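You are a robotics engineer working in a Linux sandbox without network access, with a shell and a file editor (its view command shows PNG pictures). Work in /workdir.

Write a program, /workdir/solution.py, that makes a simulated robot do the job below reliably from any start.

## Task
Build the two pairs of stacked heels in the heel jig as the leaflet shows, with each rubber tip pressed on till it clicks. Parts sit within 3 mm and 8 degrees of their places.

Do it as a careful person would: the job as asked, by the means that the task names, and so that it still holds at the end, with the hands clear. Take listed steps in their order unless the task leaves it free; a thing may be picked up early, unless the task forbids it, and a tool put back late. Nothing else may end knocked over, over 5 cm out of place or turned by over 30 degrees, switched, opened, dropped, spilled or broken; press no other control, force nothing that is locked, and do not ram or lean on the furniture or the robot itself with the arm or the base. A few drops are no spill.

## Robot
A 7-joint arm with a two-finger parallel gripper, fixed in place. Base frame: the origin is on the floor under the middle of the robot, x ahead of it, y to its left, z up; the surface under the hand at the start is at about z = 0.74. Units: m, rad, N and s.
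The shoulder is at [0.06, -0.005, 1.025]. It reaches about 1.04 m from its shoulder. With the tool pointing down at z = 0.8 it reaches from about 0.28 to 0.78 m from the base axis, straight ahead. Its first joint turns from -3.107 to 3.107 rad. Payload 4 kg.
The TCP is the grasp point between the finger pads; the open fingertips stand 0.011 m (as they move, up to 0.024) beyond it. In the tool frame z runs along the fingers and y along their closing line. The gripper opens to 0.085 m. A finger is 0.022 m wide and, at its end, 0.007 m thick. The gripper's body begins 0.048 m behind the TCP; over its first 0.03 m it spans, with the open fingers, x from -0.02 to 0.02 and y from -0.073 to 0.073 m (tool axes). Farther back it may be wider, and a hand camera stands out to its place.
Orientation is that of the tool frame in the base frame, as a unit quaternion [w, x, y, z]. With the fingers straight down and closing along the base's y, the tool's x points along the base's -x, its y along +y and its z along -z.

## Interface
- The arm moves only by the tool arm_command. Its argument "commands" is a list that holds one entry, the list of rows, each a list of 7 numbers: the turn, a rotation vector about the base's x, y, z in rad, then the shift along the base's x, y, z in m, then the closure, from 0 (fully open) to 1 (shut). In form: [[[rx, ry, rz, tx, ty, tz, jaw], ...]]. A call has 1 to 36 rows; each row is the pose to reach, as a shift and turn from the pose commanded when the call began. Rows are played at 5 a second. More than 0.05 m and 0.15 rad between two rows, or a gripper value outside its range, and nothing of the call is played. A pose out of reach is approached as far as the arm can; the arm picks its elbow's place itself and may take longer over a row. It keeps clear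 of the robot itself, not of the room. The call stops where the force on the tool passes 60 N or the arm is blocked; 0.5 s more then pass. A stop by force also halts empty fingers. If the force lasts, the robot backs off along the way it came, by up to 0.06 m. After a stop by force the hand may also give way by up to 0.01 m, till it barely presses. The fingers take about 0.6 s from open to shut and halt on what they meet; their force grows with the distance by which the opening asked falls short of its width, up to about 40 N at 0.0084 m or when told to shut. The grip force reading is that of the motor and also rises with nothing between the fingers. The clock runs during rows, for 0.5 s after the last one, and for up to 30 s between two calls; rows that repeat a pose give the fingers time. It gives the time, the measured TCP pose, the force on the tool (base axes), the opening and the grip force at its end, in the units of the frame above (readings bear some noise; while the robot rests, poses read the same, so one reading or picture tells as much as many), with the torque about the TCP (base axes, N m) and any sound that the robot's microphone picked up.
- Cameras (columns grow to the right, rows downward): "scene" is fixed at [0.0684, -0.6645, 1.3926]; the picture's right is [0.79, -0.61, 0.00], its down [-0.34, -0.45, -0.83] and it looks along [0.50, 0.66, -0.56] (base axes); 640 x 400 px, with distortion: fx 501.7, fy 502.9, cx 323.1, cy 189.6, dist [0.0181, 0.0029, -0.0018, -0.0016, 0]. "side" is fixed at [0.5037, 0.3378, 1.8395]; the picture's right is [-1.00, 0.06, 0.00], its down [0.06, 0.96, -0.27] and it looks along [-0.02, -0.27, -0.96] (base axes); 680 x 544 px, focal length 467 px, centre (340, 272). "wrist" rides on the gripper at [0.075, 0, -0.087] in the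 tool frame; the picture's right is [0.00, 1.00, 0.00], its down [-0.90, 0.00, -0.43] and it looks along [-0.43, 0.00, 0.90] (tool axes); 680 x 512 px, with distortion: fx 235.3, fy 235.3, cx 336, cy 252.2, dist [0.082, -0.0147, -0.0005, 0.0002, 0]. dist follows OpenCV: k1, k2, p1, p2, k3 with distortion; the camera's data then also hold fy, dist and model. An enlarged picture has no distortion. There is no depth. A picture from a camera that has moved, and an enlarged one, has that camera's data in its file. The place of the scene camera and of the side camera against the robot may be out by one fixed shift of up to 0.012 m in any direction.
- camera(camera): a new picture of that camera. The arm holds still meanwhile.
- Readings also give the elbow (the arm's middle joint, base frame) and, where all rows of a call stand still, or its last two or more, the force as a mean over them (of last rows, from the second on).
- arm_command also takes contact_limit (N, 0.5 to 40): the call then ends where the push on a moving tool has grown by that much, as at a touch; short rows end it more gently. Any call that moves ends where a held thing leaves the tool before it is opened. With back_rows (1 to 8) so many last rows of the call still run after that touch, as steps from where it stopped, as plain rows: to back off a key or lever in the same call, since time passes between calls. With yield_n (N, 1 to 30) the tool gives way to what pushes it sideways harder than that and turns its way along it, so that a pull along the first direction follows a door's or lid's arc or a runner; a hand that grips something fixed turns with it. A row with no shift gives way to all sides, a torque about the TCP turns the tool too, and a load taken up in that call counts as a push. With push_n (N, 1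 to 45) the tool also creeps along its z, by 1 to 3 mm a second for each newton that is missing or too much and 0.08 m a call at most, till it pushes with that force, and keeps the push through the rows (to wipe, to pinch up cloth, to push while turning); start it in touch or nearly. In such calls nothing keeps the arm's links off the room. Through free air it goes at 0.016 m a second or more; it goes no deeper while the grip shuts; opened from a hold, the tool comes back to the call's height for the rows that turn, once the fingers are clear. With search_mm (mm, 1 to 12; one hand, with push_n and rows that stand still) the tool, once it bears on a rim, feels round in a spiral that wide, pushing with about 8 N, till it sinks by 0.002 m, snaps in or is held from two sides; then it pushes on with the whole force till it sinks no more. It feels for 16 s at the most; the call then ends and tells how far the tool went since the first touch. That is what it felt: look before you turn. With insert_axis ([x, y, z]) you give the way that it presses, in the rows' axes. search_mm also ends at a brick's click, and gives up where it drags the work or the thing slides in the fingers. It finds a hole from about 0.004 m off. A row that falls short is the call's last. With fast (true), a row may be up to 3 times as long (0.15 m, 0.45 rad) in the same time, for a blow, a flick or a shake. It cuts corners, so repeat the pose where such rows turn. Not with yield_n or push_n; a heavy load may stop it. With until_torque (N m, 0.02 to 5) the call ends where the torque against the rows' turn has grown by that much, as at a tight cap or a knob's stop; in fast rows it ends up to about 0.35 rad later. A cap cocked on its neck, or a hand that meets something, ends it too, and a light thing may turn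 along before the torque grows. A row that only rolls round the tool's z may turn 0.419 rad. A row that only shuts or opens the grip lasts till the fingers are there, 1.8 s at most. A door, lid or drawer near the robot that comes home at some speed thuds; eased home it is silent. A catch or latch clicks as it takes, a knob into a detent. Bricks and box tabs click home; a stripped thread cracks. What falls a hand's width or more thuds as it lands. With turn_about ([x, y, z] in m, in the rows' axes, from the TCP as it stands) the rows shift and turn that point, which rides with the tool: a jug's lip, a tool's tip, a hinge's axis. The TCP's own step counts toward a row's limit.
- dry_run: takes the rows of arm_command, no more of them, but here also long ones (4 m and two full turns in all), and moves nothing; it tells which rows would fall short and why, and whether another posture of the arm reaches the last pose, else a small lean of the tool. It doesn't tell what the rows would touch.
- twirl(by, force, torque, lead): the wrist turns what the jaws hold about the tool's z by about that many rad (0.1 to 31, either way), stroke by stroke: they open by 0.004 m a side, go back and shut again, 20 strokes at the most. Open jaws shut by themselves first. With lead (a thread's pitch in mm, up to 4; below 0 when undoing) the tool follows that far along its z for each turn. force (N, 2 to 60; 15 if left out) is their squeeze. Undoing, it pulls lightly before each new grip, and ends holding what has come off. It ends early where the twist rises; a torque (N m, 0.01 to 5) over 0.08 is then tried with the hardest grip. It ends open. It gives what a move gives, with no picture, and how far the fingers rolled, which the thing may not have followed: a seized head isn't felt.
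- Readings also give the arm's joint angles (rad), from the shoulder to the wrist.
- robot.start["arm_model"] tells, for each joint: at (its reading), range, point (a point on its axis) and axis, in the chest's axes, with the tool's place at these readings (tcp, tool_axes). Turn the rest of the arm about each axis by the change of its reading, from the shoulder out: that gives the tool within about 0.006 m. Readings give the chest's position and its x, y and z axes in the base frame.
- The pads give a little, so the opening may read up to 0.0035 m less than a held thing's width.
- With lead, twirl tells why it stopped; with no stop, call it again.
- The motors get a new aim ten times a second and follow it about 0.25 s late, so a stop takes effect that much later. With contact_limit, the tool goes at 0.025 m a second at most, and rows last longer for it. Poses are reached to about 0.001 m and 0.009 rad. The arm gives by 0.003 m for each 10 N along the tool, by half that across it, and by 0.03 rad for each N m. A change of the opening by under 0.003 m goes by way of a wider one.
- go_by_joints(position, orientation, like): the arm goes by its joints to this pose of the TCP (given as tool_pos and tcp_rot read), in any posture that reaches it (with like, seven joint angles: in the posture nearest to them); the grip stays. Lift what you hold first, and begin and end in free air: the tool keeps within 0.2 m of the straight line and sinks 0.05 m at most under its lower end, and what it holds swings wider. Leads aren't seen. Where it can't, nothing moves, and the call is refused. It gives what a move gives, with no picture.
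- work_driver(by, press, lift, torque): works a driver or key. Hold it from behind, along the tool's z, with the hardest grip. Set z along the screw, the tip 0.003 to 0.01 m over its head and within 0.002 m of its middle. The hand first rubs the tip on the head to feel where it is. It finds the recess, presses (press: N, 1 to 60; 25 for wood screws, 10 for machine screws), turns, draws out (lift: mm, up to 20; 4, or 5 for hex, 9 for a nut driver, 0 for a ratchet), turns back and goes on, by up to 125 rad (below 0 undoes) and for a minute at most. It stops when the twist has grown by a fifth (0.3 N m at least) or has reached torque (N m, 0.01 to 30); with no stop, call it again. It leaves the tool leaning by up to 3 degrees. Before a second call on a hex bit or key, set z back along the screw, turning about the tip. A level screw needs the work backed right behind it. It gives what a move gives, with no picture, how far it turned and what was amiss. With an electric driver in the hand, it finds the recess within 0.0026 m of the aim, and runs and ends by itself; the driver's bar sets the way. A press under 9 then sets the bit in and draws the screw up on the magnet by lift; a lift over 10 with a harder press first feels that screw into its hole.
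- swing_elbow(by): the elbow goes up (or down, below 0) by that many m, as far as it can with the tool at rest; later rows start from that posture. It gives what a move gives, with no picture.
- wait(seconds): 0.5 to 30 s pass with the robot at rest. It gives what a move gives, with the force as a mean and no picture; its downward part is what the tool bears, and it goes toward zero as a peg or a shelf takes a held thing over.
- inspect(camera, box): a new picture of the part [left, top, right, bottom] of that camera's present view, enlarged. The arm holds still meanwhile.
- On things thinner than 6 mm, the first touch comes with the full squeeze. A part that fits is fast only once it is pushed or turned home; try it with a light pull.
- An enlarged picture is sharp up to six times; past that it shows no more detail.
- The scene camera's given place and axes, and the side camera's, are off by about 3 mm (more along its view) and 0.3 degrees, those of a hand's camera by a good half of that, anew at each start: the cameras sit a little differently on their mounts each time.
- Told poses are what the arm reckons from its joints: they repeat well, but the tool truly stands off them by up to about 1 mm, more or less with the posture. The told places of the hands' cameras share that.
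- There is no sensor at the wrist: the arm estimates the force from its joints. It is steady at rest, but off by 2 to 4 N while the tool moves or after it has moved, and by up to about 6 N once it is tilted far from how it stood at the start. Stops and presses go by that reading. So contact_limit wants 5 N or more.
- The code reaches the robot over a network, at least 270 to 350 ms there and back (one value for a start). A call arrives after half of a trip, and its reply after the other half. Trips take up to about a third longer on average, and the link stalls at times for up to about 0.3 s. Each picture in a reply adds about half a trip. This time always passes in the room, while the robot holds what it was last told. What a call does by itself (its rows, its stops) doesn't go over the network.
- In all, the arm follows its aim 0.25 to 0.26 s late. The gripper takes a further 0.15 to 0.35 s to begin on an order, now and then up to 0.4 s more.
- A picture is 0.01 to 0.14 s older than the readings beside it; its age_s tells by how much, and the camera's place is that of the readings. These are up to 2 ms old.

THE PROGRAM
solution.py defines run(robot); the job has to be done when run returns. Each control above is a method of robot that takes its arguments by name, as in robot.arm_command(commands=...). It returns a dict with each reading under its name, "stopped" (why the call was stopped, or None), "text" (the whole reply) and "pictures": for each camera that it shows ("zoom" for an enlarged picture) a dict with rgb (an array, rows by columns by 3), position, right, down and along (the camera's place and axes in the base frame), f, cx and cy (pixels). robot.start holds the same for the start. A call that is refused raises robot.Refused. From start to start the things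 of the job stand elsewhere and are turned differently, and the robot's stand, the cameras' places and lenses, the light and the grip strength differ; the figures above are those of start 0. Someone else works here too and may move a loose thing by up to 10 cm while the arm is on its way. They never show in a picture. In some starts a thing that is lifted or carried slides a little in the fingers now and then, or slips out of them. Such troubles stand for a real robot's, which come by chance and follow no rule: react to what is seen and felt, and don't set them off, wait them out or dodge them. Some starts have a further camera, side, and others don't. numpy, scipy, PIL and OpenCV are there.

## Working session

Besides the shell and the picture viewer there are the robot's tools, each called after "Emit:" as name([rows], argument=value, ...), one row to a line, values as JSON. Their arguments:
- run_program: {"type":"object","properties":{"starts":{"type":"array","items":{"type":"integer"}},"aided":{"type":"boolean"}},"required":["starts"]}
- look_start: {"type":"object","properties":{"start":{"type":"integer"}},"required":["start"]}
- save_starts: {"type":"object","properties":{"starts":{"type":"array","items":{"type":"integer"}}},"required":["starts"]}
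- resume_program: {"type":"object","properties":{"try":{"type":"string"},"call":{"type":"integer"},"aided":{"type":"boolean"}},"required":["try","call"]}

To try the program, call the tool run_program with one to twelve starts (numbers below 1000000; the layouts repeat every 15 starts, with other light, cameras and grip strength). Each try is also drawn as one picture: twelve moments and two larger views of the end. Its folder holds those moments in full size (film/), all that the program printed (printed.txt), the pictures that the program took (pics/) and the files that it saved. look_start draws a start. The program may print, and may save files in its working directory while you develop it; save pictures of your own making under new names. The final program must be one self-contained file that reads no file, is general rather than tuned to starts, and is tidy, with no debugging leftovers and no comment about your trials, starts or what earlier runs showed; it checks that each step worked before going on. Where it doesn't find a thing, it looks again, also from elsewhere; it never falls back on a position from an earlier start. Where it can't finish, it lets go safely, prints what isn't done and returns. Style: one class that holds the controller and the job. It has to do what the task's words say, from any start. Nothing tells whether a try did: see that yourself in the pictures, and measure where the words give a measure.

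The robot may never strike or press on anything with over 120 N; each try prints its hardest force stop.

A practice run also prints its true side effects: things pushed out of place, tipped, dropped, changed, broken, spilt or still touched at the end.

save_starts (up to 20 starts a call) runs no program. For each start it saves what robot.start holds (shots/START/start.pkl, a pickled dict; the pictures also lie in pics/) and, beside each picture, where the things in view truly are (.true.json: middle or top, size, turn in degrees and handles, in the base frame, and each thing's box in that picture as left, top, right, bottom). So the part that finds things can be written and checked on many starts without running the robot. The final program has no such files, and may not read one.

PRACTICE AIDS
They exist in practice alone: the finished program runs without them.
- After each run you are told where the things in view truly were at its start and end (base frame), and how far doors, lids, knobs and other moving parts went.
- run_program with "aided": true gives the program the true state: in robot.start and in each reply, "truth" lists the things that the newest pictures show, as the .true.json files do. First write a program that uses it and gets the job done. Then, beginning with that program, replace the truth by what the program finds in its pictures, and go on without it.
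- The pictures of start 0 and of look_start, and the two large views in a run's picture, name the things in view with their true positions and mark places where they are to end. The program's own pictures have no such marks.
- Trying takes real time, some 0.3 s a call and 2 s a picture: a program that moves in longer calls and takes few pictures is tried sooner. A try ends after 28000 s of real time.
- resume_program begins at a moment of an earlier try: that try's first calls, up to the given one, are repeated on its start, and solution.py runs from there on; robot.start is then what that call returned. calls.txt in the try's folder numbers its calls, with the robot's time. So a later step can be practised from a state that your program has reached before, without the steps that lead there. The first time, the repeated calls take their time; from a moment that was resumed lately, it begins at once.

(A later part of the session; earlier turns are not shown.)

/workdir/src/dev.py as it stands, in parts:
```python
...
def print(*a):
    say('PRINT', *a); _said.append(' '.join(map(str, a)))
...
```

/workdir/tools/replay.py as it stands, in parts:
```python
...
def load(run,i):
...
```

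Emit:
run_program(starts=[4005,4006,4007,4008,4009,4010,4011,4012,4013,4014,4015,4016])

```text
start 4005: the program ran to its end; ended at 716 s after 331 calls; force stops 0; side effects: none; picture: runs/022_start4005/film.png
truly, at the start (base frame, m): red heel core middle [0.483, 0.289, 0.767], turned 153.0 degrees; cream heel lift middle [0.499, 0.2, 0.744], turned -90.0 degrees; brown heel lift middle [0.479, 0.017, 0.744], turned -33.0 degrees; red heel core middle [0.782, -0.341, 0.767], turned 163.0 degrees; cream heel lift middle [0.451, -0.068, 0.744], turned -25.0 degrees; brown heel lift middle [0.543, 0.104, 0.744], turned -150.0 degrees; black heel core middle [0.597, -0.264, 0.767], turned -99.0 degrees; orange heel lift middle [0.468, 0.11, 0.744], turned -175.0 degrees; grey heel lift middle [0.505, -0.312, 0.744], turned 74.0 degrees; black heel core middle [0.583, 0.467, 0.767], turned -87.0 degrees; orange heel lift middle [0.5, -0.156, 0.744], turned 127.0 degrees; grey heel lift middle [0.718, 0.283, 0.744], turned 43.0 degrees; rubber heel tip middle [0.626, 0.345, 0.744], turned -130.0 degrees; rubber heel tip middle [0.554, -0.384, 0.744], turned -14.0 degrees; rubber heel tip middle [0.491, 0.43, 0.744], turned 2.0 degrees; rubber heel tip middle [0.563, 0.001, 0.744], turned 35.0 degrees
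truly, at the end (base frame, m): red heel core middle [0.63, 0.136, 0.779], turned -90.0 degrees; cream heel lift middle [0.632, 0.136, 0.788], turned -90.0 degrees; brown heel lift middle [0.633, 0.052, 0.797], turned -90.0 degrees; red heel core middle [0.63, 0.052, 0.779], turned -90.0 degrees; cream heel lift middle [0.632, 0.052, 0.788], turned -90.0 degrees; brown heel lift middle [0.632, 0.136, 0.797], turned -90.0 degrees; black heel core middle [0.63, -0.116, 0.779], turned -90.0 degrees; orange heel lift middle [0.631, -0.032, 0.788], turned -90.0 degrees; grey heel lift middle [0.632, -0.115, 0.797], turned -90.0 degrees; black heel core middle [0.63, -0.032, 0.779], turned -90.0 degrees; orange heel lift middle [0.632, -0.116, 0.788], turned -91.0 degrees; grey heel lift middle [0.632, -0.032, 0.797], turned -90.0 degrees; rubber heel tip middle [0.632, 0.136, 0.807], turned -90.0 degrees; rubber heel tip middle [0.633, -0.116, 0.807], turned -90.0 degrees; rubber heel tip middle [0.633, 0.052, 0.807], turned -90.0 degrees; rubber heel tip middle [0.632, -0.032, 0.807], turned -90.0 degrees
Setback: the brown lift slipped out of the fingers
Setback: the rubber tip slipped out of the fingers
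All four heels are built, and each tip has clicked.

start 4006: the program ran to its end; ended at 532 s after 265 calls; force stops 0; side effects: none; picture: runs/022_start4006/film.png
truly, at the start (base frame, m): red heel core middle [0.603, 0.311, 0.767], turned -84.0 degrees; cream heel lift middle [0.447, 0.27, 0.744], turned -136.0 degrees; brown heel lift middle [0.502, -0.162, 0.744], turned -2.0 degrees; red heel core middle [0.539, -0.247, 0.767], turned 87.0 degrees; cream heel lift middle [0.523, -0.382, 0.744], turned 180.0 degrees; brown heel lift middle [0.597, 0.398, 0.744], turned 55.0 degrees; black heel core middle [0.649, -0.256, 0.767], turned -55.0 degrees; orange heel lift middle [0.426, 0.473, 0.744], turned 162.0 degrees; grey heel lift middle [0.447, -0.32, 0.744], turned -5.0 degrees; black heel core middle [0.718, 0.403, 0.767], turned 131.0 degrees; orange heel lift middle [0.465, -0.074, 0.744], turned -73.0 degrees; grey heel lift middle [0.503, 0.351, 0.744], turned -89.0 degrees; rubber heel tip middle [0.519, 0.52, 0.744], turned -12.0 degrees; rubber heel tip middle [0.386, -0.07, 0.744], turned -51.0 degrees; rubber heel tip middle [0.436, 0.177, 0.744], turned -71.0 degrees; rubber heel tip middle [0.415, 0.01, 0.744], turned -124.0 degrees
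truly, at the end (base frame, m): red heel core middle [0.58, 0.186, 0.779], turned -90.0 degrees; cream heel lift middle [0.582, 0.187, 0.788], turned -90.0 degrees; brown heel lift middle [0.582, 0.102, 0.797], turned -89.0 degrees; red heel core middle [0.58, 0.102, 0.779], turned -89.0 degrees; cream heel lift middle [0.582, 0.102, 0.788], turned -89.0 degrees; brown heel lift middle [0.582, 0.186, 0.797], turned -90.0 degrees; black heel core middle [0.58, -0.066, 0.779], turned -91.0 degrees; orange heel lift middle [0.582, 0.018, 0.788], turned -89.0 degrees; grey heel lift middle [0.582, -0.066, 0.797], turned -90.0 degrees; black heel core middle [0.58, 0.018, 0.779], turned -90.0 degrees; orange heel lift middle [0.582, -0.066, 0.788], turned -90.0 degrees; grey heel lift middle [0.582, 0.018, 0.797], turned -89.0 degrees; rubber heel tip middle [0.582, 0.102, 0.807], turned -90.0 degrees; rubber heel tip middle [0.582, -0.066, 0.807], turned -90.0 degrees; rubber heel tip middle [0.582, 0.186, 0.807], turned -90.0 degrees; rubber heel tip middle [0.582, 0.018, 0.807], turned -90.0 degrees
All four heels are built, and each tip has clicked.

start 4007: the program ran to its end; ended at 672 s after 321 calls; force stops 0; side effects: none; picture: runs/022_start4007/film.png
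truly, at the start (base frame, m): red heel core middle [0.8, 0.377, 0.767], turned -52.0 degrees; cream heel lift middle [0.502, -0.046, 0.744], turned 179.0 degrees; brown heel lift middle [0.821, -0.442, 0.744], turned -165.0 degrees; red heel core middle [0.717, -0.386, 0.767], turned -99.0 degrees; cream heel lift middle [0.621, -0.465, 0.744], turned 144.0 degrees; brown heel lift middle [0.655, 0.233, 0.744], turned 30.0 degrees; black heel core middle [0.519, -0.278, 0.767], turned -108.0 degrees; orange heel lift middle [0.514, 0.349, 0.744], turned -47.0 degrees; grey heel lift middle [0.597, -0.385, 0.744], turned 69.0 degrees; black heel core middle [0.621, 0.361, 0.767], turned 174.0 degrees; orange heel lift middle [0.518, -0.485, 0.744], turned 39.0 degrees; grey heel lift middle [0.512, 0.227, 0.744], turned 74.0 degrees; rubber heel tip middle [0.56, 0.153, 0.744], turned -179.0 degrees; rubber heel tip middle [0.617, -0.282, 0.744], turned 116.0 degrees; rubber heel tip middle [0.572, -0.079, 0.744], turned -126.0 degrees; rubber heel tip middle [0.693, -0.273, 0.744], turned 34.0 degrees
truly, at the end (base frame, m): red heel core middle [0.68, 0.086, 0.779], turned -90.0 degrees; cream heel lift middle [0.682, 0.002, 0.788], turned -90.0 degrees; brown heel lift middle [0.682, 0.002, 0.797], turned -90.0 degrees; red heel core middle [0.68, 0.002, 0.779], turned -90.0 degrees; cream heel lift middle [0.681, 0.087, 0.788], turned -89.0 degrees; brown heel lift middle [0.682, 0.086, 0.797], turned -90.0 degrees; black heel core middle [0.68, -0.166, 0.779], turned -90.0 degrees; orange heel lift middle [0.682, -0.082, 0.788], turned -90.0 degrees; grey heel lift middle [0.682, -0.166, 0.797], turned -90.0 degrees; black heel core middle [0.68, -0.082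, 0.779], turned -89.0 degrees; orange heel lift middle [0.682, -0.166, 0.788], turned -90.0 degrees; grey heel lift middle [0.682, -0.082, 0.797], turned -90.0 degrees; rubber heel tip middle [0.683, 0.086, 0.807], turned -89.0 degrees; rubber heel tip middle [0.682, 0.002, 0.807], turned -90.0 degrees; rubber heel tip middle [0.682, -0.082, 0.807], turned -90.0 degrees; rubber heel tip middle [0.683, -0.166, 0.807], turned -90.0 degrees
Setback: the black core is not where it was
Setback: the black core slipped out of the fingers
All four heels are built, and each tip has clicked.

start 4008: the program ran to its end; ended at 718 s after 337 calls; force stops 0; side effects: none; picture: runs/022_start4008/film.png
truly, at the start (base frame, m): red heel core middle [0.641, 0.392, 0.767], turned -9.0 degrees; cream heel lift middle [0.546, 0.352, 0.744], turned 114.0 degrees; brown heel lift middle [0.428, 0.07, 0.744], turned 23.0 degrees; red heel core middle [0.542, -0.252, 0.767], turned 108.0 degrees; cream heel lift middle [0.437, -0.142, 0.744], turned 107.0 degrees; brown heel lift middle [0.4, 0.54, 0.744], turned -5.0 degrees; black heel core middle [0.664, -0.179, 0.767], turned 153.0 degrees; orange heel lift middle [0.454, 0.361, 0.744], turned 6.0 degrees; grey heel lift middle [0.378, -0.288, 0.744], turned 117.0 degrees; black heel core middle [0.555, 0.44, 0.767], turned -100.0 degrees; orange heel lift middle [0.359, -0.129, 0.744], turned -75.0 degrees; grey heel lift middle [0.483, 0.563, 0.744], turned 86.0 degrees; rubber heel tip middle [0.386, 0.175, 0.744], turned 31.0 degrees; rubber heel tip middle [0.416, -0.025, 0.744], turned -110.0 degrees; rubber heel tip middle [0.454, 0.451, 0.744], turned 38.0 degrees; rubber heel tip middle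 [0.571, -0.173, 0.744], turned -178.0 degrees
truly, at the end (base frame, m): red heel core middle [0.53, 0.236, 0.779], turned -90.0 degrees; cream heel lift middle [0.532, 0.237, 0.788], turned -90.0 degrees; brown heel lift middle [0.531, 0.152, 0.797], turned -90.0 degrees; red heel core middle [0.53, 0.152, 0.779], turned -90.0 degrees; cream heel lift middle [0.532, 0.152, 0.788], turned -89.0 degrees; brown heel lift middle [0.532, 0.237, 0.797], turned -89.0 degrees; black heel core middle [0.53, -0.015, 0.779], turned -90.0 degrees; orange heel lift middle [0.531, 0.068, 0.788], turned -90.0 degrees; grey heel lift middle [0.531, -0.015, 0.797], turned -90.0 degrees; black heel core middle [0.53, 0.068, 0.779], turned -90.0 degrees; orange heel lift middle [0.531, -0.015, 0.788], turned -90.0 degrees; grey heel lift middle [0.532, 0.069, 0.797], turned -90.0 degrees; rubber heel tip middle [0.532, 0.152, 0.807], turned -90.0 degrees; rubber heel tip middle [0.532, -0.015, 0.807], turned -90.0 degrees; rubber heel tip middle [0.532, 0.236, 0.807], turned -90.0 degrees; rubber heel tip middle [0.532, 0.069, 0.807], turned -90.0 degrees
Setback: the red core slipped out of the fingers
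Setback: the grey lift slipped out of the fingers
All four heels are built, and each tip has clicked.

start 4009: the program ran to its end; ended at 633 s after 305 calls; force stops 0; side effects: none; picture: runs/022_start4009/film.png
truly, at the start (base frame, m): red heel core middle [0.706, 0.222, 0.767], turned -159.0 degrees; cream heel lift middle [0.647, 0.335, 0.744], turned 126.0 degrees; brown heel lift middle [0.386, -0.161, 0.744], turned -44.0 degrees; red heel core middle [0.676, -0.363, 0.767], turned -111.0 degrees; cream heel lift middle [0.465, -0.251, 0.744], turned -100.0 degrees; brown heel lift middle [0.444, -0.013, 0.744], turned 7.0 degrees; black heel core middle [0.55, -0.352, 0.767], turned -78.0 degrees; orange heel lift middle [0.614, 0.201, 0.744], turned -151.0 degrees; grey heel lift middle [0.551, -0.459, 0.744], turned -46.0 degrees; black heel core middle [0.496, 0.247, 0.767], turned 32.0 degrees; orange heel lift middle [0.449, -0.334, 0.744], turned 3.0 degrees; grey heel lift middle [0.549, 0.406, 0.744], turned 88.0 degrees; rubber heel tip middle [0.441, 0.161, 0.744], turned 84.0 degrees; rubber heel tip middle [0.595, -0.264, 0.744], turned -64.0 degrees; rubber heel tip middle [0.481, -0.113, 0.744], turned 53.0 degrees; rubber heel tip middle [0.47, 0.089, 0.744], turned -38.0 degrees
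truly, at the end (base frame, m): red heel core middle [0.58, 0.087, 0.779], turned -91.0 degrees; cream heel lift middle [0.582, 0.086, 0.788], turned -90.0 degrees; brown heel lift middle [0.582, 0.086, 0.797], turned -91.0 degrees; red heel core middle [0.58, 0.002, 0.779], turned -90.0 degrees; cream heel lift middle [0.582, 0.003, 0.788], turned -90.0 degrees; brown heel lift middle [0.583, 0.002, 0.797], turned -90.0 degrees; black heel core middle [0.58, -0.166, 0.779], turned -90.0 degrees; orange heel lift middle [0.582, -0.081, 0.788], turned -89.0 degrees; grey heel lift middle [0.583, -0.166, 0.797], turned -90.0 degrees; black heel core middle [0.58, -0.082, 0.779], turned -90.0 degrees; orange heel lift middle [0.582, -0.166, 0.788], turned -90.0 degrees; grey heel lift middle [0.583, -0.082, 0.797], turned -91.0 degrees; rubber heel tip middle [0.583, 0.002, 0.807], turned -90.0 degrees; rubber heel tip middle [0.583, -0.166, 0.807], turned -90.0 degrees; rubber heel tip middle [0.583, -0.082, 0.807], turned -90.0 degrees; rubber heel tip middle [0.582, 0.087, 0.807], turned -90.0 degrees
Setback: the fingers did not close on the rubber tip
All four heels are built, and each tip has clicked.

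start 4010: the program ran to its end; ended at 543 s after 269 calls; force stops 0; side effects: none; picture: runs/022_start4010/film.png
truly, at the start (base frame, m): red heel core middle [0.591, 0.222, 0.767], turned 97.0 degrees; cream heel lift middle [0.389, 0.15, 0.744], turned 60.0 degrees; brown heel lift middle [0.559, -0.38, 0.744], turned -32.0 degrees; red heel core middle [0.564, -0.518, 0.767], turned 45.0 degrees; cream heel lift middle [0.399, -0.293, 0.744], turned 132.0 degrees; brown heel lift middle [0.483, 0.296, 0.744], turned -115.0 degrees; black heel core middle [0.507, -0.28, 0.767], turned -156.0 degrees; orange heel lift middle [0.385, 0.245, 0.744], turned -172.0 degrees; grey heel lift middle [0.474, -0.431, 0.744], turned -125.0 degrees; black heel core middle [0.499, 0.382, 0.767], turned 174.0 degrees; orange heel lift middle [0.399, -0.497, 0.744], turned -177.0 degrees; grey heel lift middle [0.416, 0.075, 0.744], turned -86.0 degrees; rubber heel tip middle [0.614, 0.352, 0.744], turned -54.0 degrees; rubber heel tip middle [0.328, -0.21, 0.744], turned -77.0 degrees; rubber heel tip middle [0.44, -0.082, 0.744], turned 35.0 degrees; rubber heel tip middle [0.427, -0.199, 0.744], turned -114.0 degrees
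truly, at the end (base frame, m): red heel core middle [0.53, 0.086, 0.779], turned -90.0 degrees; cream heel lift middle [0.531, 0.086, 0.788], turned -90.0 degrees; brown heel lift middle [0.532, 0.001, 0.797], turned -89.0 degrees; red heel core middle [0.53, 0.002, 0.779], turned -90.0 degrees; cream heel lift middle [0.532, 0.002, 0.788], turned -89.0 degrees; brown heel lift middle [0.531, 0.087, 0.797], turned -90.0 degrees; black heel core middle [0.53, -0.166, 0.779], turned -90.0 degrees; orange heel lift middle [0.532, -0.082, 0.788], turned -89.0 degrees; grey heel lift middle [0.531, -0.166, 0.797], turned -90.0 degrees; black heel core middle [0.53, -0.082, 0.779], turned -89.0 degrees; orange heel lift middle [0.532, -0.166, 0.788], turned -90.0 degrees; grey heel lift middle [0.532, -0.083, 0.797], turned -90.0 degrees; rubber heel tip middle [0.532, 0.086, 0.807], turned -90.0 degrees; rubber heel tip middle [0.532, -0.082, 0.807], turned -90.0 degrees; rubber heel tip middle [0.532, 0.002, 0.807], turned -90.0 degrees; rubber heel tip middle [0.532, -0.166, 0.807], turned -90.0 degrees
Setback: the rubber tip is not where it was
All four heels are built, and each tip has clicked.

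start 4011: the program ran to its end; ended at 778 s after 340 calls; force stops 0; side effects: none; picture: runs/022_start4011/film.png
truly, at the start (base frame, m): red heel core middle [0.423, 0.126, 0.767], turned -131.0 degrees; cream heel lift middle [0.504, 0.362, 0.744], turned 80.0 degrees; brown heel lift middle [0.52, -0.439, 0.744], turned 139.0 degrees; red heel core middle [0.629, -0.399, 0.767], turned 160.0 degrees; cream heel lift middle [0.438, -0.379, 0.744], turned -119.0 degrees; brown heel lift middle [0.72, 0.276, 0.744], turned 175.0 degrees; black heel core middle [0.435, -0.504, 0.767], turned -20.0 degrees; orange heel lift middle [0.611, 0.278, 0.744], turned 32.0 degrees; grey heel lift middle [0.477, -0.205, 0.744], turned -154.0 degrees; black heel core middle [0.43, 0.34, 0.767], turned -2.0 degrees; orange heel lift middle [0.537, -0.291, 0.744], turned -117.0 degrees; grey heel lift middle [0.636, 0.393, 0.744], turned -78.0 degrees; rubber heel tip middle [0.515, 0.198, 0.744], turned -111.0 degrees; rubber heel tip middle [0.424, -0.12, 0.744], turned 101.0 degrees; rubber heel tip middle [0.409, 0.036, 0.744], turned 111.0 degrees; rubber heel tip middle [0.495, -0.11, 0.744], turned -1.0 degrees
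truly, at the end (base frame, m): red heel core middle [0.58, 0.086, 0.779], turned -90.0 degrees; cream heel lift middle [0.582, 0.087, 0.788], turned -89.0 degrees; brown heel lift middle [0.583, 0.003, 0.797], turned -90.0 degrees; red heel core middle [0.581, 0.002, 0.779], turned -90.0 degrees; cream heel lift middle [0.582, 0.003, 0.788], turned -90.0 degrees; brown heel lift middle [0.583, 0.086, 0.797], turned -89.0 degrees; black heel core middle [0.58, -0.166, 0.779], turned -90.0 degrees; orange heel lift middle [0.582, -0.081, 0.788], turned -90.0 degrees; grey heel lift middle [0.582, -0.166, 0.797], turned -90.0 degrees; black heel core middle [0.58, -0.081, 0.779], turned -90.0 degrees; orange heel lift middle [0.582, -0.166, 0.788], turned -90.0 degrees; grey heel lift middle [0.583, -0.081, 0.797], turned -90.0 degrees; rubber heel tip middle [0.583, 0.086, 0.807], turned -89.0 degrees; rubber heel tip middle [0.582, -0.166, 0.807], turned -90.0 degrees; rubber heel tip middle [0.583, 0.002, 0.807], turned -90.0 degrees; rubber heel tip middle [0.583, -0.081, 0.807], turned -90.0 degrees
Setback: the cream lift is not where it was
Setback: the cream lift slipped out of the fingers
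Setback: the rubber tip is not where it was
All four heels are built, and each tip has clicked.

start 4012: the program ran to its end; ended at 607 s after 295 calls; force stops 0; side effects: none; picture: runs/022_start4012/film.png
truly, at the start (base frame, m): red heel core middle [0.642, 0.363, 0.767], turned -83.0 degrees; cream heel lift middle [0.466, 0.54, 0.744], turned 62.0 degrees; brown heel lift middle [0.539, -0.254, 0.744], turned -111.0 degrees; red heel core middle [0.744, -0.281, 0.767], turned -36.0 degrees; cream heel lift middle [0.624, -0.189, 0.744], turned 167.0 degrees; brown heel lift middle [0.499, 0.392, 0.744], turned 55.0 degrees; black heel core middle [0.571, -0.108, 0.767], turned -88.0 degrees; orange heel lift middle [0.747, 0.44, 0.744], turned 39.0 degrees; grey heel lift middle [0.541, -0.365, 0.744], turned -63.0 degrees; black heel core middle [0.611, 0.448, 0.767], turned 148.0 degrees; orange heel lift middle [0.493, -0.028, 0.744], turned -36.0 degrees; grey heel lift middle [0.446, 0.265, 0.744], turned 1.0 degrees; rubber heel tip middle [0.444, 0.143, 0.744], turned 112.0 degrees; rubber heel tip middle [0.747, -0.178, 0.744], turned -22.0 degrees; rubber heel tip middle [0.535, 0.2, 0.744], turned 27.0 degrees; rubber heel tip middle [0.533, 0.088, 0.744], turned 86.0 degrees
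truly, at the end (base frame, m): red heel core middle [0.63, 0.236, 0.779], turned -90.0 degrees; cream heel lift middle [0.632, 0.236, 0.788], turned -90.0 degrees; brown heel lift middle [0.632, 0.152, 0.797], turned -88.0 degrees; red heel core middle [0.63, 0.152, 0.779], turned -89.0 degrees; cream heel lift middle [0.632, 0.152, 0.788], turned -88.0 degrees; brown heel lift middle [0.632, 0.236, 0.797], turned -90.0 degrees; black heel core middle [0.63, -0.016, 0.779], turned -90.0 degrees; orange heel lift middle [0.632, 0.069, 0.788], turned -90.0 degrees; grey heel lift middle [0.632, -0.016, 0.797], turned -90.0 degrees; black heel core middle [0.63, 0.068, 0.779], turned -90.0 degrees; orange heel lift middle [0.632, -0.016, 0.788], turned -90.0 degrees; grey heel lift middle [0.632, 0.069, 0.797], turned -90.0 degrees; rubber heel tip middle [0.632, 0.152, 0.807], turned -89.0 degrees; rubber heel tip middle [0.632, -0.016, 0.807], turned -90.0 degrees; rubber heel tip middle [0.632, 0.236, 0.807], turned -90.0 degrees; rubber heel tip middle [0.633, 0.068, 0.807], turned -90.0 degrees
All four heels are built, and each tip has clicked.

start 4013: the program ran to its end; ended at 591 s after 299 calls; force stops 0; side effects: none; picture: runs/022_start4013/film.png
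truly, at the start (base frame, m): red heel core middle [0.556, 0.169, 0.767], turned 90.0 degrees; cream heel lift middle [0.665, 0.32, 0.744], turned -50.0 degrees; brown heel lift middle [0.56, -0.387, 0.744], turned -1.0 degrees; red heel core middle [0.571, -0.481, 0.767], turned -32.0 degrees; cream heel lift middle [0.671, -0.46, 0.744], turned 4.0 degrees; brown heel lift middle [0.48, 0.151, 0.744], turned -82.0 degrees; black heel core middle [0.664, -0.332, 0.767], turned 27.0 degrees; orange heel lift middle [0.616, 0.24, 0.744], turned -11.0 degrees; grey heel lift middle [0.433, -0.355, 0.744], turned -176.0 degrees; black heel core middle [0.695, 0.221, 0.767], turned -21.0 degrees; orange heel lift middle [0.44, -0.283, 0.744], turned -96.0 degrees; grey heel lift middle [0.52, 0.273, 0.744], turned -132.0 degrees; rubber heel tip middle [0.445, 0.063, 0.744], turned -109.0 degrees; rubber heel tip middle [0.466, -0.498, 0.744], turned -124.0 degrees; rubber heel tip middle [0.415, -0.075, 0.744], turned 125.0 degrees; rubber heel tip middle [0.482, -0.147, 0.744], turned -171.0 degrees
truly, at the end (base frame, m): red heel core middle [0.58, 0.036, 0.779], turned -90.0 degrees; cream heel lift middle [0.581, 0.036, 0.788], turned -90.0 degrees; brown heel lift middle [0.581, -0.048, 0.797], turned -90.0 degrees; red heel core middle [0.58, -0.048, 0.779], turned -90.0 degrees; cream heel lift middle [0.58, -0.048, 0.788], turned -90.0 degrees; brown heel lift middle [0.581, 0.036, 0.797], turned -90.0 degrees; black heel core middle [0.581, -0.216, 0.779], turned -90.0 degrees; orange heel lift middle [0.581, -0.132, 0.788], turned -91.0 degrees; grey heel lift middle [0.583, -0.216, 0.797], turned -90.0 degrees; black heel core middle [0.58, -0.132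, 0.779], turned -90.0 degrees; orange heel lift middle [0.582, -0.216, 0.788], turned -90.0 degrees; grey heel lift middle [0.582, -0.131, 0.797], turned -89.0 degrees; rubber heel tip middle [0.582, 0.036, 0.807], turned -90.0 degrees; rubber heel tip middle [0.583, -0.216, 0.807], turned -90.0 degrees; rubber heel tip middle [0.582, -0.048, 0.807], turned -90.0 degrees; rubber heel tip middle [0.582, -0.132, 0.807], turned -90.0 degrees
Setback: the red core is not where it was
All four heels are built, and each tip has clicked.

start 4014: the program ran to its end; ended at 569 s after 302 calls; force stops 0; side effects: none; picture: runs/022_start4014/film.png
truly, at the start (base frame, m): red heel core middle [0.582, 0.513, 0.767], turned -87.0 degrees; cream heel lift middle [0.743, 0.46, 0.744], turned -110.0 degrees; brown heel lift middle [0.584, -0.361, 0.744], turned -142.0 degrees; red heel core middle [0.604, -0.196, 0.767], turned -122.0 degrees; cream heel lift middle [0.428, -0.324, 0.744], turned -41.0 degrees; brown heel lift middle [0.649, 0.312, 0.744], turned -111.0 degrees; black heel core middle [0.739, -0.259, 0.767], turned -63.0 degrees; orange heel lift middle [0.47, 0.264, 0.744], turned -5.0 degrees; grey heel lift middle [0.471, -0.152, 0.744], turned -109.0 degrees; black heel core middle [0.47, 0.149, 0.767], turned 99.0 degrees; orange heel lift middle [0.464, -0.049, 0.744], turned -46.0 degrees; grey heel lift middle [0.499, 0.502, 0.744], turned 1.0 degrees; rubber heel tip middle [0.455, 0.028, 0.744], turned -102.0 degrees; rubber heel tip middle [0.547, -0.077, 0.744], turned 5.0 degrees; rubber heel tip middle [0.558, 0.371, 0.744], turned -96.0 degrees; rubber heel tip middle [0.552, 0.203, 0.744], turned -77.0 degrees
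truly, at the end (base frame, m): red heel core middle [0.63, 0.186, 0.779], turned -90.0 degrees; cream heel lift middle [0.632, 0.187, 0.788], turned -90.0 degrees; brown heel lift middle [0.632, 0.102, 0.797], turned -89.0 degrees; red heel core middle [0.63, 0.102, 0.779], turned -90.0 degrees; cream heel lift middle [0.632, 0.102, 0.788], turned -90.0 degrees; brown heel lift middle [0.632, 0.187, 0.797], turned -90.0 degrees; black heel core middle [0.63, -0.066, 0.779], turned -89.0 degrees; orange heel lift middle [0.632, 0.018, 0.788], turned -90.0 degrees; grey heel lift middle [0.632, -0.066, 0.797], turned -89.0 degrees; black heel core middle [0.63, 0.018, 0.779], turned -90.0 degrees; orange heel lift middle [0.632, -0.066, 0.788], turned -89.0 degrees; grey heel lift middle [0.631, 0.017, 0.797], turned -91.0 degrees; rubber heel tip middle [0.632, 0.018, 0.807], turned -90.0 degrees; rubber heel tip middle [0.632, -0.066, 0.807], turned -90.0 degrees; rubber heel tip middle [0.632, 0.186, 0.807], turned -90.0 degrees; rubber heel tip middle [0.633, 0.102, 0.807], turned -90.0 degrees
All four heels are built, and each tip has clicked.

start 4015: the program ran to its end; ended at 765 s after 352 calls; force stops 0; side effects: none; picture: runs/022_start4015/film.png
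truly, at the start (base frame, m): red heel core middle [0.63, 0.346, 0.767], turned 81.0 degrees; cream heel lift middle [0.782, 0.31, 0.744], turned -105.0 degrees; brown heel lift middle [0.696, -0.399, 0.744], turned 128.0 degrees; red heel core middle [0.45, -0.195, 0.767], turned -9.0 degrees; cream heel lift middle [0.452, -0.306, 0.744], turned -64.0 degrees; brown heel lift middle [0.56, 0.163, 0.744], turned -175.0 degrees; black heel core middle [0.711, -0.25, 0.767], turned 5.0 degrees; orange heel lift middle [0.484, 0.163, 0.744], turned -114.0 degrees; grey heel lift middle [0.529, -0.113, 0.744], turned 39.0 degrees; black heel core middle [0.579, 0.242, 0.767], turned -160.0 degrees; orange heel lift middle [0.562, -0.32, 0.744], turned -49.0 degrees; grey heel lift middle [0.504, 0.345, 0.744], turned -21.0 degrees; rubber heel tip middle [0.542, 0.425, 0.744], turned 178.0 degrees; rubber heel tip middle [0.459, 0.074, 0.744], turned 30.0 degrees; rubber heel tip middle [0.473, 0.254, 0.744], turned 101.0 degrees; rubber heel tip middle [0.506, -0.024, 0.744], turned 22.0 degrees
truly, at the end (base frame, m): red heel core middle [0.63, 0.137, 0.779], turned -90.0 degrees; cream heel lift middle [0.631, 0.137, 0.788], turned -90.0 degrees; brown heel lift middle [0.632, 0.052, 0.797], turned -91.0 degrees; red heel core middle [0.63, 0.052, 0.779], turned -91.0 degrees; cream heel lift middle [0.631, 0.052, 0.788], turned -91.0 degrees; brown heel lift middle [0.632, 0.137, 0.797], turned -90.0 degrees; black heel core middle [0.63, -0.116, 0.779], turned -90.0 degrees; orange heel lift middle [0.632, -0.032, 0.788], turned -90.0 degrees; grey heel lift middle [0.632, -0.116, 0.797], turned -90.0 degrees; black heel core middle [0.63, -0.032, 0.779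], turned -90.0 degrees; orange heel lift middle [0.632, -0.116, 0.788], turned -90.0 degrees; grey heel lift middle [0.632, -0.033, 0.797], turned -91.0 degrees; rubber heel tip middle [0.633, -0.116, 0.807], turned -90.0 degrees; rubber heel tip middle [0.632, 0.052, 0.807], turned -90.0 degrees; rubber heel tip middle [0.632, -0.032, 0.807], turned -90.0 degrees; rubber heel tip middle [0.632, 0.137, 0.807], turned -90.0 degrees
Setback: the red core slipped out of the fingers
Setback: the black core slipped out of the fingers
Setback: there is no room beside the black core
Setback: the black core slipped out of the fingers
Setback: the black core is not where it was
All four heels are built, and each tip has clicked.

start 4016: the program ran to its end; ended at 680 s after 324 calls; force stops 0; side effects: none; picture: runs/022_start4016/film.png
truly, at the start (base frame, m): red heel core middle [0.654, 0.329, 0.767], turned 83.0 degrees; cream heel lift middle [0.555, 0.266, 0.744], turned -95.0 degrees; brown heel lift middle [0.528, -0.141, 0.744], turned 54.0 degrees; red heel core middle [0.736, -0.366, 0.767], turned -27.0 degrees; cream heel lift middle [0.633, -0.334, 0.744], turned 28.0 degrees; brown heel lift middle [0.619, 0.477, 0.744], turned -76.0 degrees; black heel core middle [0.634, -0.435, 0.767], turned -70.0 degrees; orange heel lift middle [0.493, 0.41, 0.744], turned 141.0 degrees; grey heel lift middle [0.793, -0.237, 0.744], turned 114.0 degrees; black heel core middle [0.572, 0.343, 0.767], turned 90.0 degrees; orange heel lift middle [0.514, -0.037, 0.744], turned 1.0 degrees; grey heel lift middle [0.765, 0.339, 0.744], turned 114.0 degrees; rubber heel tip middle [0.485, 0.222, 0.744], turned -113.0 degrees; rubber heel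 tip middle [0.502, -0.267, 0.744], turned -28.0 degrees; rubber heel tip middle [0.469, 0.11, 0.744], turned -30.0 degrees; rubber heel tip middle [0.589, -0.249, 0.744], turned -173.0 degrees
truly, at the end (base frame, m): red heel core middle [0.63, 0.136, 0.779], turned -90.0 degrees; cream heel lift middle [0.632, 0.137, 0.788], turned -89.0 degrees; brown heel lift middle [0.632, 0.051, 0.797], turned -90.0 degrees; red heel core middle [0.63, 0.052, 0.779], turned -90.0 degrees; cream heel lift middle [0.631, 0.051, 0.788], turned -90.0 degrees; brown heel lift middle [0.632, 0.136, 0.797], turned -90.0 degrees; black heel core middle [0.63, -0.116, 0.779], turned -90.0 degrees; orange heel lift middle [0.632, -0.116, 0.788], turned -90.0 degrees; grey heel lift middle [0.632, -0.116, 0.797], turned -90.0 degrees; black heel core middle [0.63, -0.032, 0.779], turned -90.0 degrees; orange heel lift middle [0.632, -0.031, 0.788], turned -90.0 degrees; grey heel lift middle [0.632, -0.031, 0.797], turned -90.0 degrees; rubber heel tip middle [0.632, 0.052, 0.807], turned -89.0 degrees; rubber heel tip middle [0.632, -0.032, 0.807], turned -90.0 degrees; rubber heel tip middle [0.633, 0.136, 0.807], turned -90.0 degrees; rubber heel tip middle [0.633, -0.116, 0.807], turned -90.0 degrees
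Setback: the fingers did not close on the brown lift
All four heels are built, and each tip has clicked.
```

```bash
cd /workdir && cat > /tmp/k1.py <<'E'
import cv2,numpy as np,glob,json
rows=[]
for s in (4009,4016):
    F=sorted(glob.glob(f'/workdir/runs/022_start{s}/pics/*_zoom.png'))
    J=[json.load(open(f[:-3]+'json')) for f in F]
    Z=[j['position'][2] for j in J]
    k=next(i for i in range(14,len(F)-4) if Z[i]<0.93 and all(z>0.97 for z in Z[i+1:i+4]))
    print(s,[(F[i][-12:-9],np.round(J[i]['position'],3).tolist()) for i in (k,k+2,k+5)])
    rows.append(np.hstack([cv2.resize(cv2.imread(F[i]),(400,300)) for i in (k,k+2,k+5)]))
cv2.imwrite('/tmp/j1.png',np.vstack(rows))
E
python3 /tmp/k1.py
```

```text
4009 [('289', [0.447, 0.236, 0.89]), ('300', [0.439, 0.161, 1.039]), ('307', [0.423, 0.072, 1.044])]
4016 [('200', [0.572, -0.08, 0.89]), ('211', [0.527, -0.138, 1.04]), ('218', [0.486, -0.051, 1.044])]
```

View /tmp/j1.png

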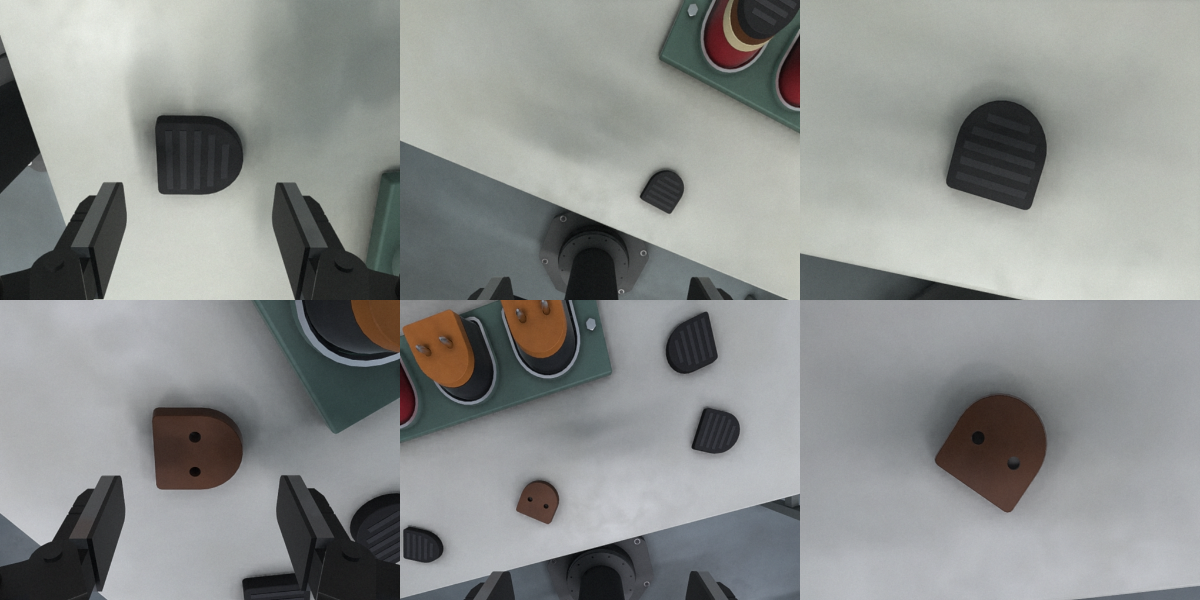

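```bash
cd /workdir && md5sum solution.py && wc -l solution.py && python3 -m py_compile solution.py && echo compiled && grep -nE "open\(|imread|imwrite|pickle|np\.load|np\.save|truth" solution.py; grep -nE "^class |^def |^import |^from " solution.py
```

```text
32e16f1adecf384fab5bb1df222bb5ce  solution.py
1230 solution.py
compiled
7:from collections import Counter
8:from contextlib import suppress
9:from itertools import islice
10:from types import SimpleNamespace as Record
12:import cv2
13:import numpy as np
14:from scipy import ndimage
15:from scipy.spatial.transform import Rotation
31:def changed(record, **values):
35:def turn(vector):
39:def spin(angle):
43:def unit(v):
47:def wrap(angle):
51:def heading(axes):
55:def grid(*ranges):
59:def span(half, step):
63:def placed(thing, points):
68:def local(thing, points):
72:def tool_frame(pose):
76:def tool_pose(axes, origin, near):
83:def trace(poses, step):
93:def finger_reach(opening):
98:def hand_boxes(opening):
110:def corners(boxes):
116:def d_outline(half, flat, rear, z, corner=4.0):
126:def part_form(name, foot, top, height, above=(), below=(), pins=(), grip=1.7):
180:def body(part):
184:def centre(part):
188:def name(part):
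192:def turned_over(part):
196:def same(a, b, distance=0.006):
201:def righting_leans(held):
217:def showing(form, eye):
227:def make_view(picture, mount, distance):
244:def mounted(view, mount):
250:def project(view, points):
255:def without(view, bodies):
263:def sample(image, pixels):
268:def shown(view, points):
272:def shown_from_above(view, points):
276:def normals(view, points, tangents):
283:def agreement(edges, pixels, normal):
288:def nearest_edges(image, pixels, normal, sign, reach):
302:def fit_edges(model, start, spread, reaches):
333:def part_edges(view, part, which=None):
340:def match(view, part):
347:def search(view, edges, form, centres, attitudes):
360:def settle(views, part, spread, reaches=(2, 1.5, 1, 1, 0.7)):
373:def round_spots(view, z):
392:def lying_part(view, form, spot):
400:def table_colour(view, points):
406:def colour_miss(tint, colour, shade=0.08):
412:def colour_of(view, part):
423:def alike(a, b):
427:def painted(view, colour, table, twins):
435:def painted_spots(views, around, reach):
450:def fallen_part(views, form, spot, tilt, table, random):
473:def judged(views, part):
482:def green_plate(view, z):
499:def fit_rims(views, start, spread, reaches):
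509:def leaflet_behind(view, jig):
523:def long_edge(views, jig, nearest, farthest):
534:class HeelBuilder:
1229:def run(robot):
```

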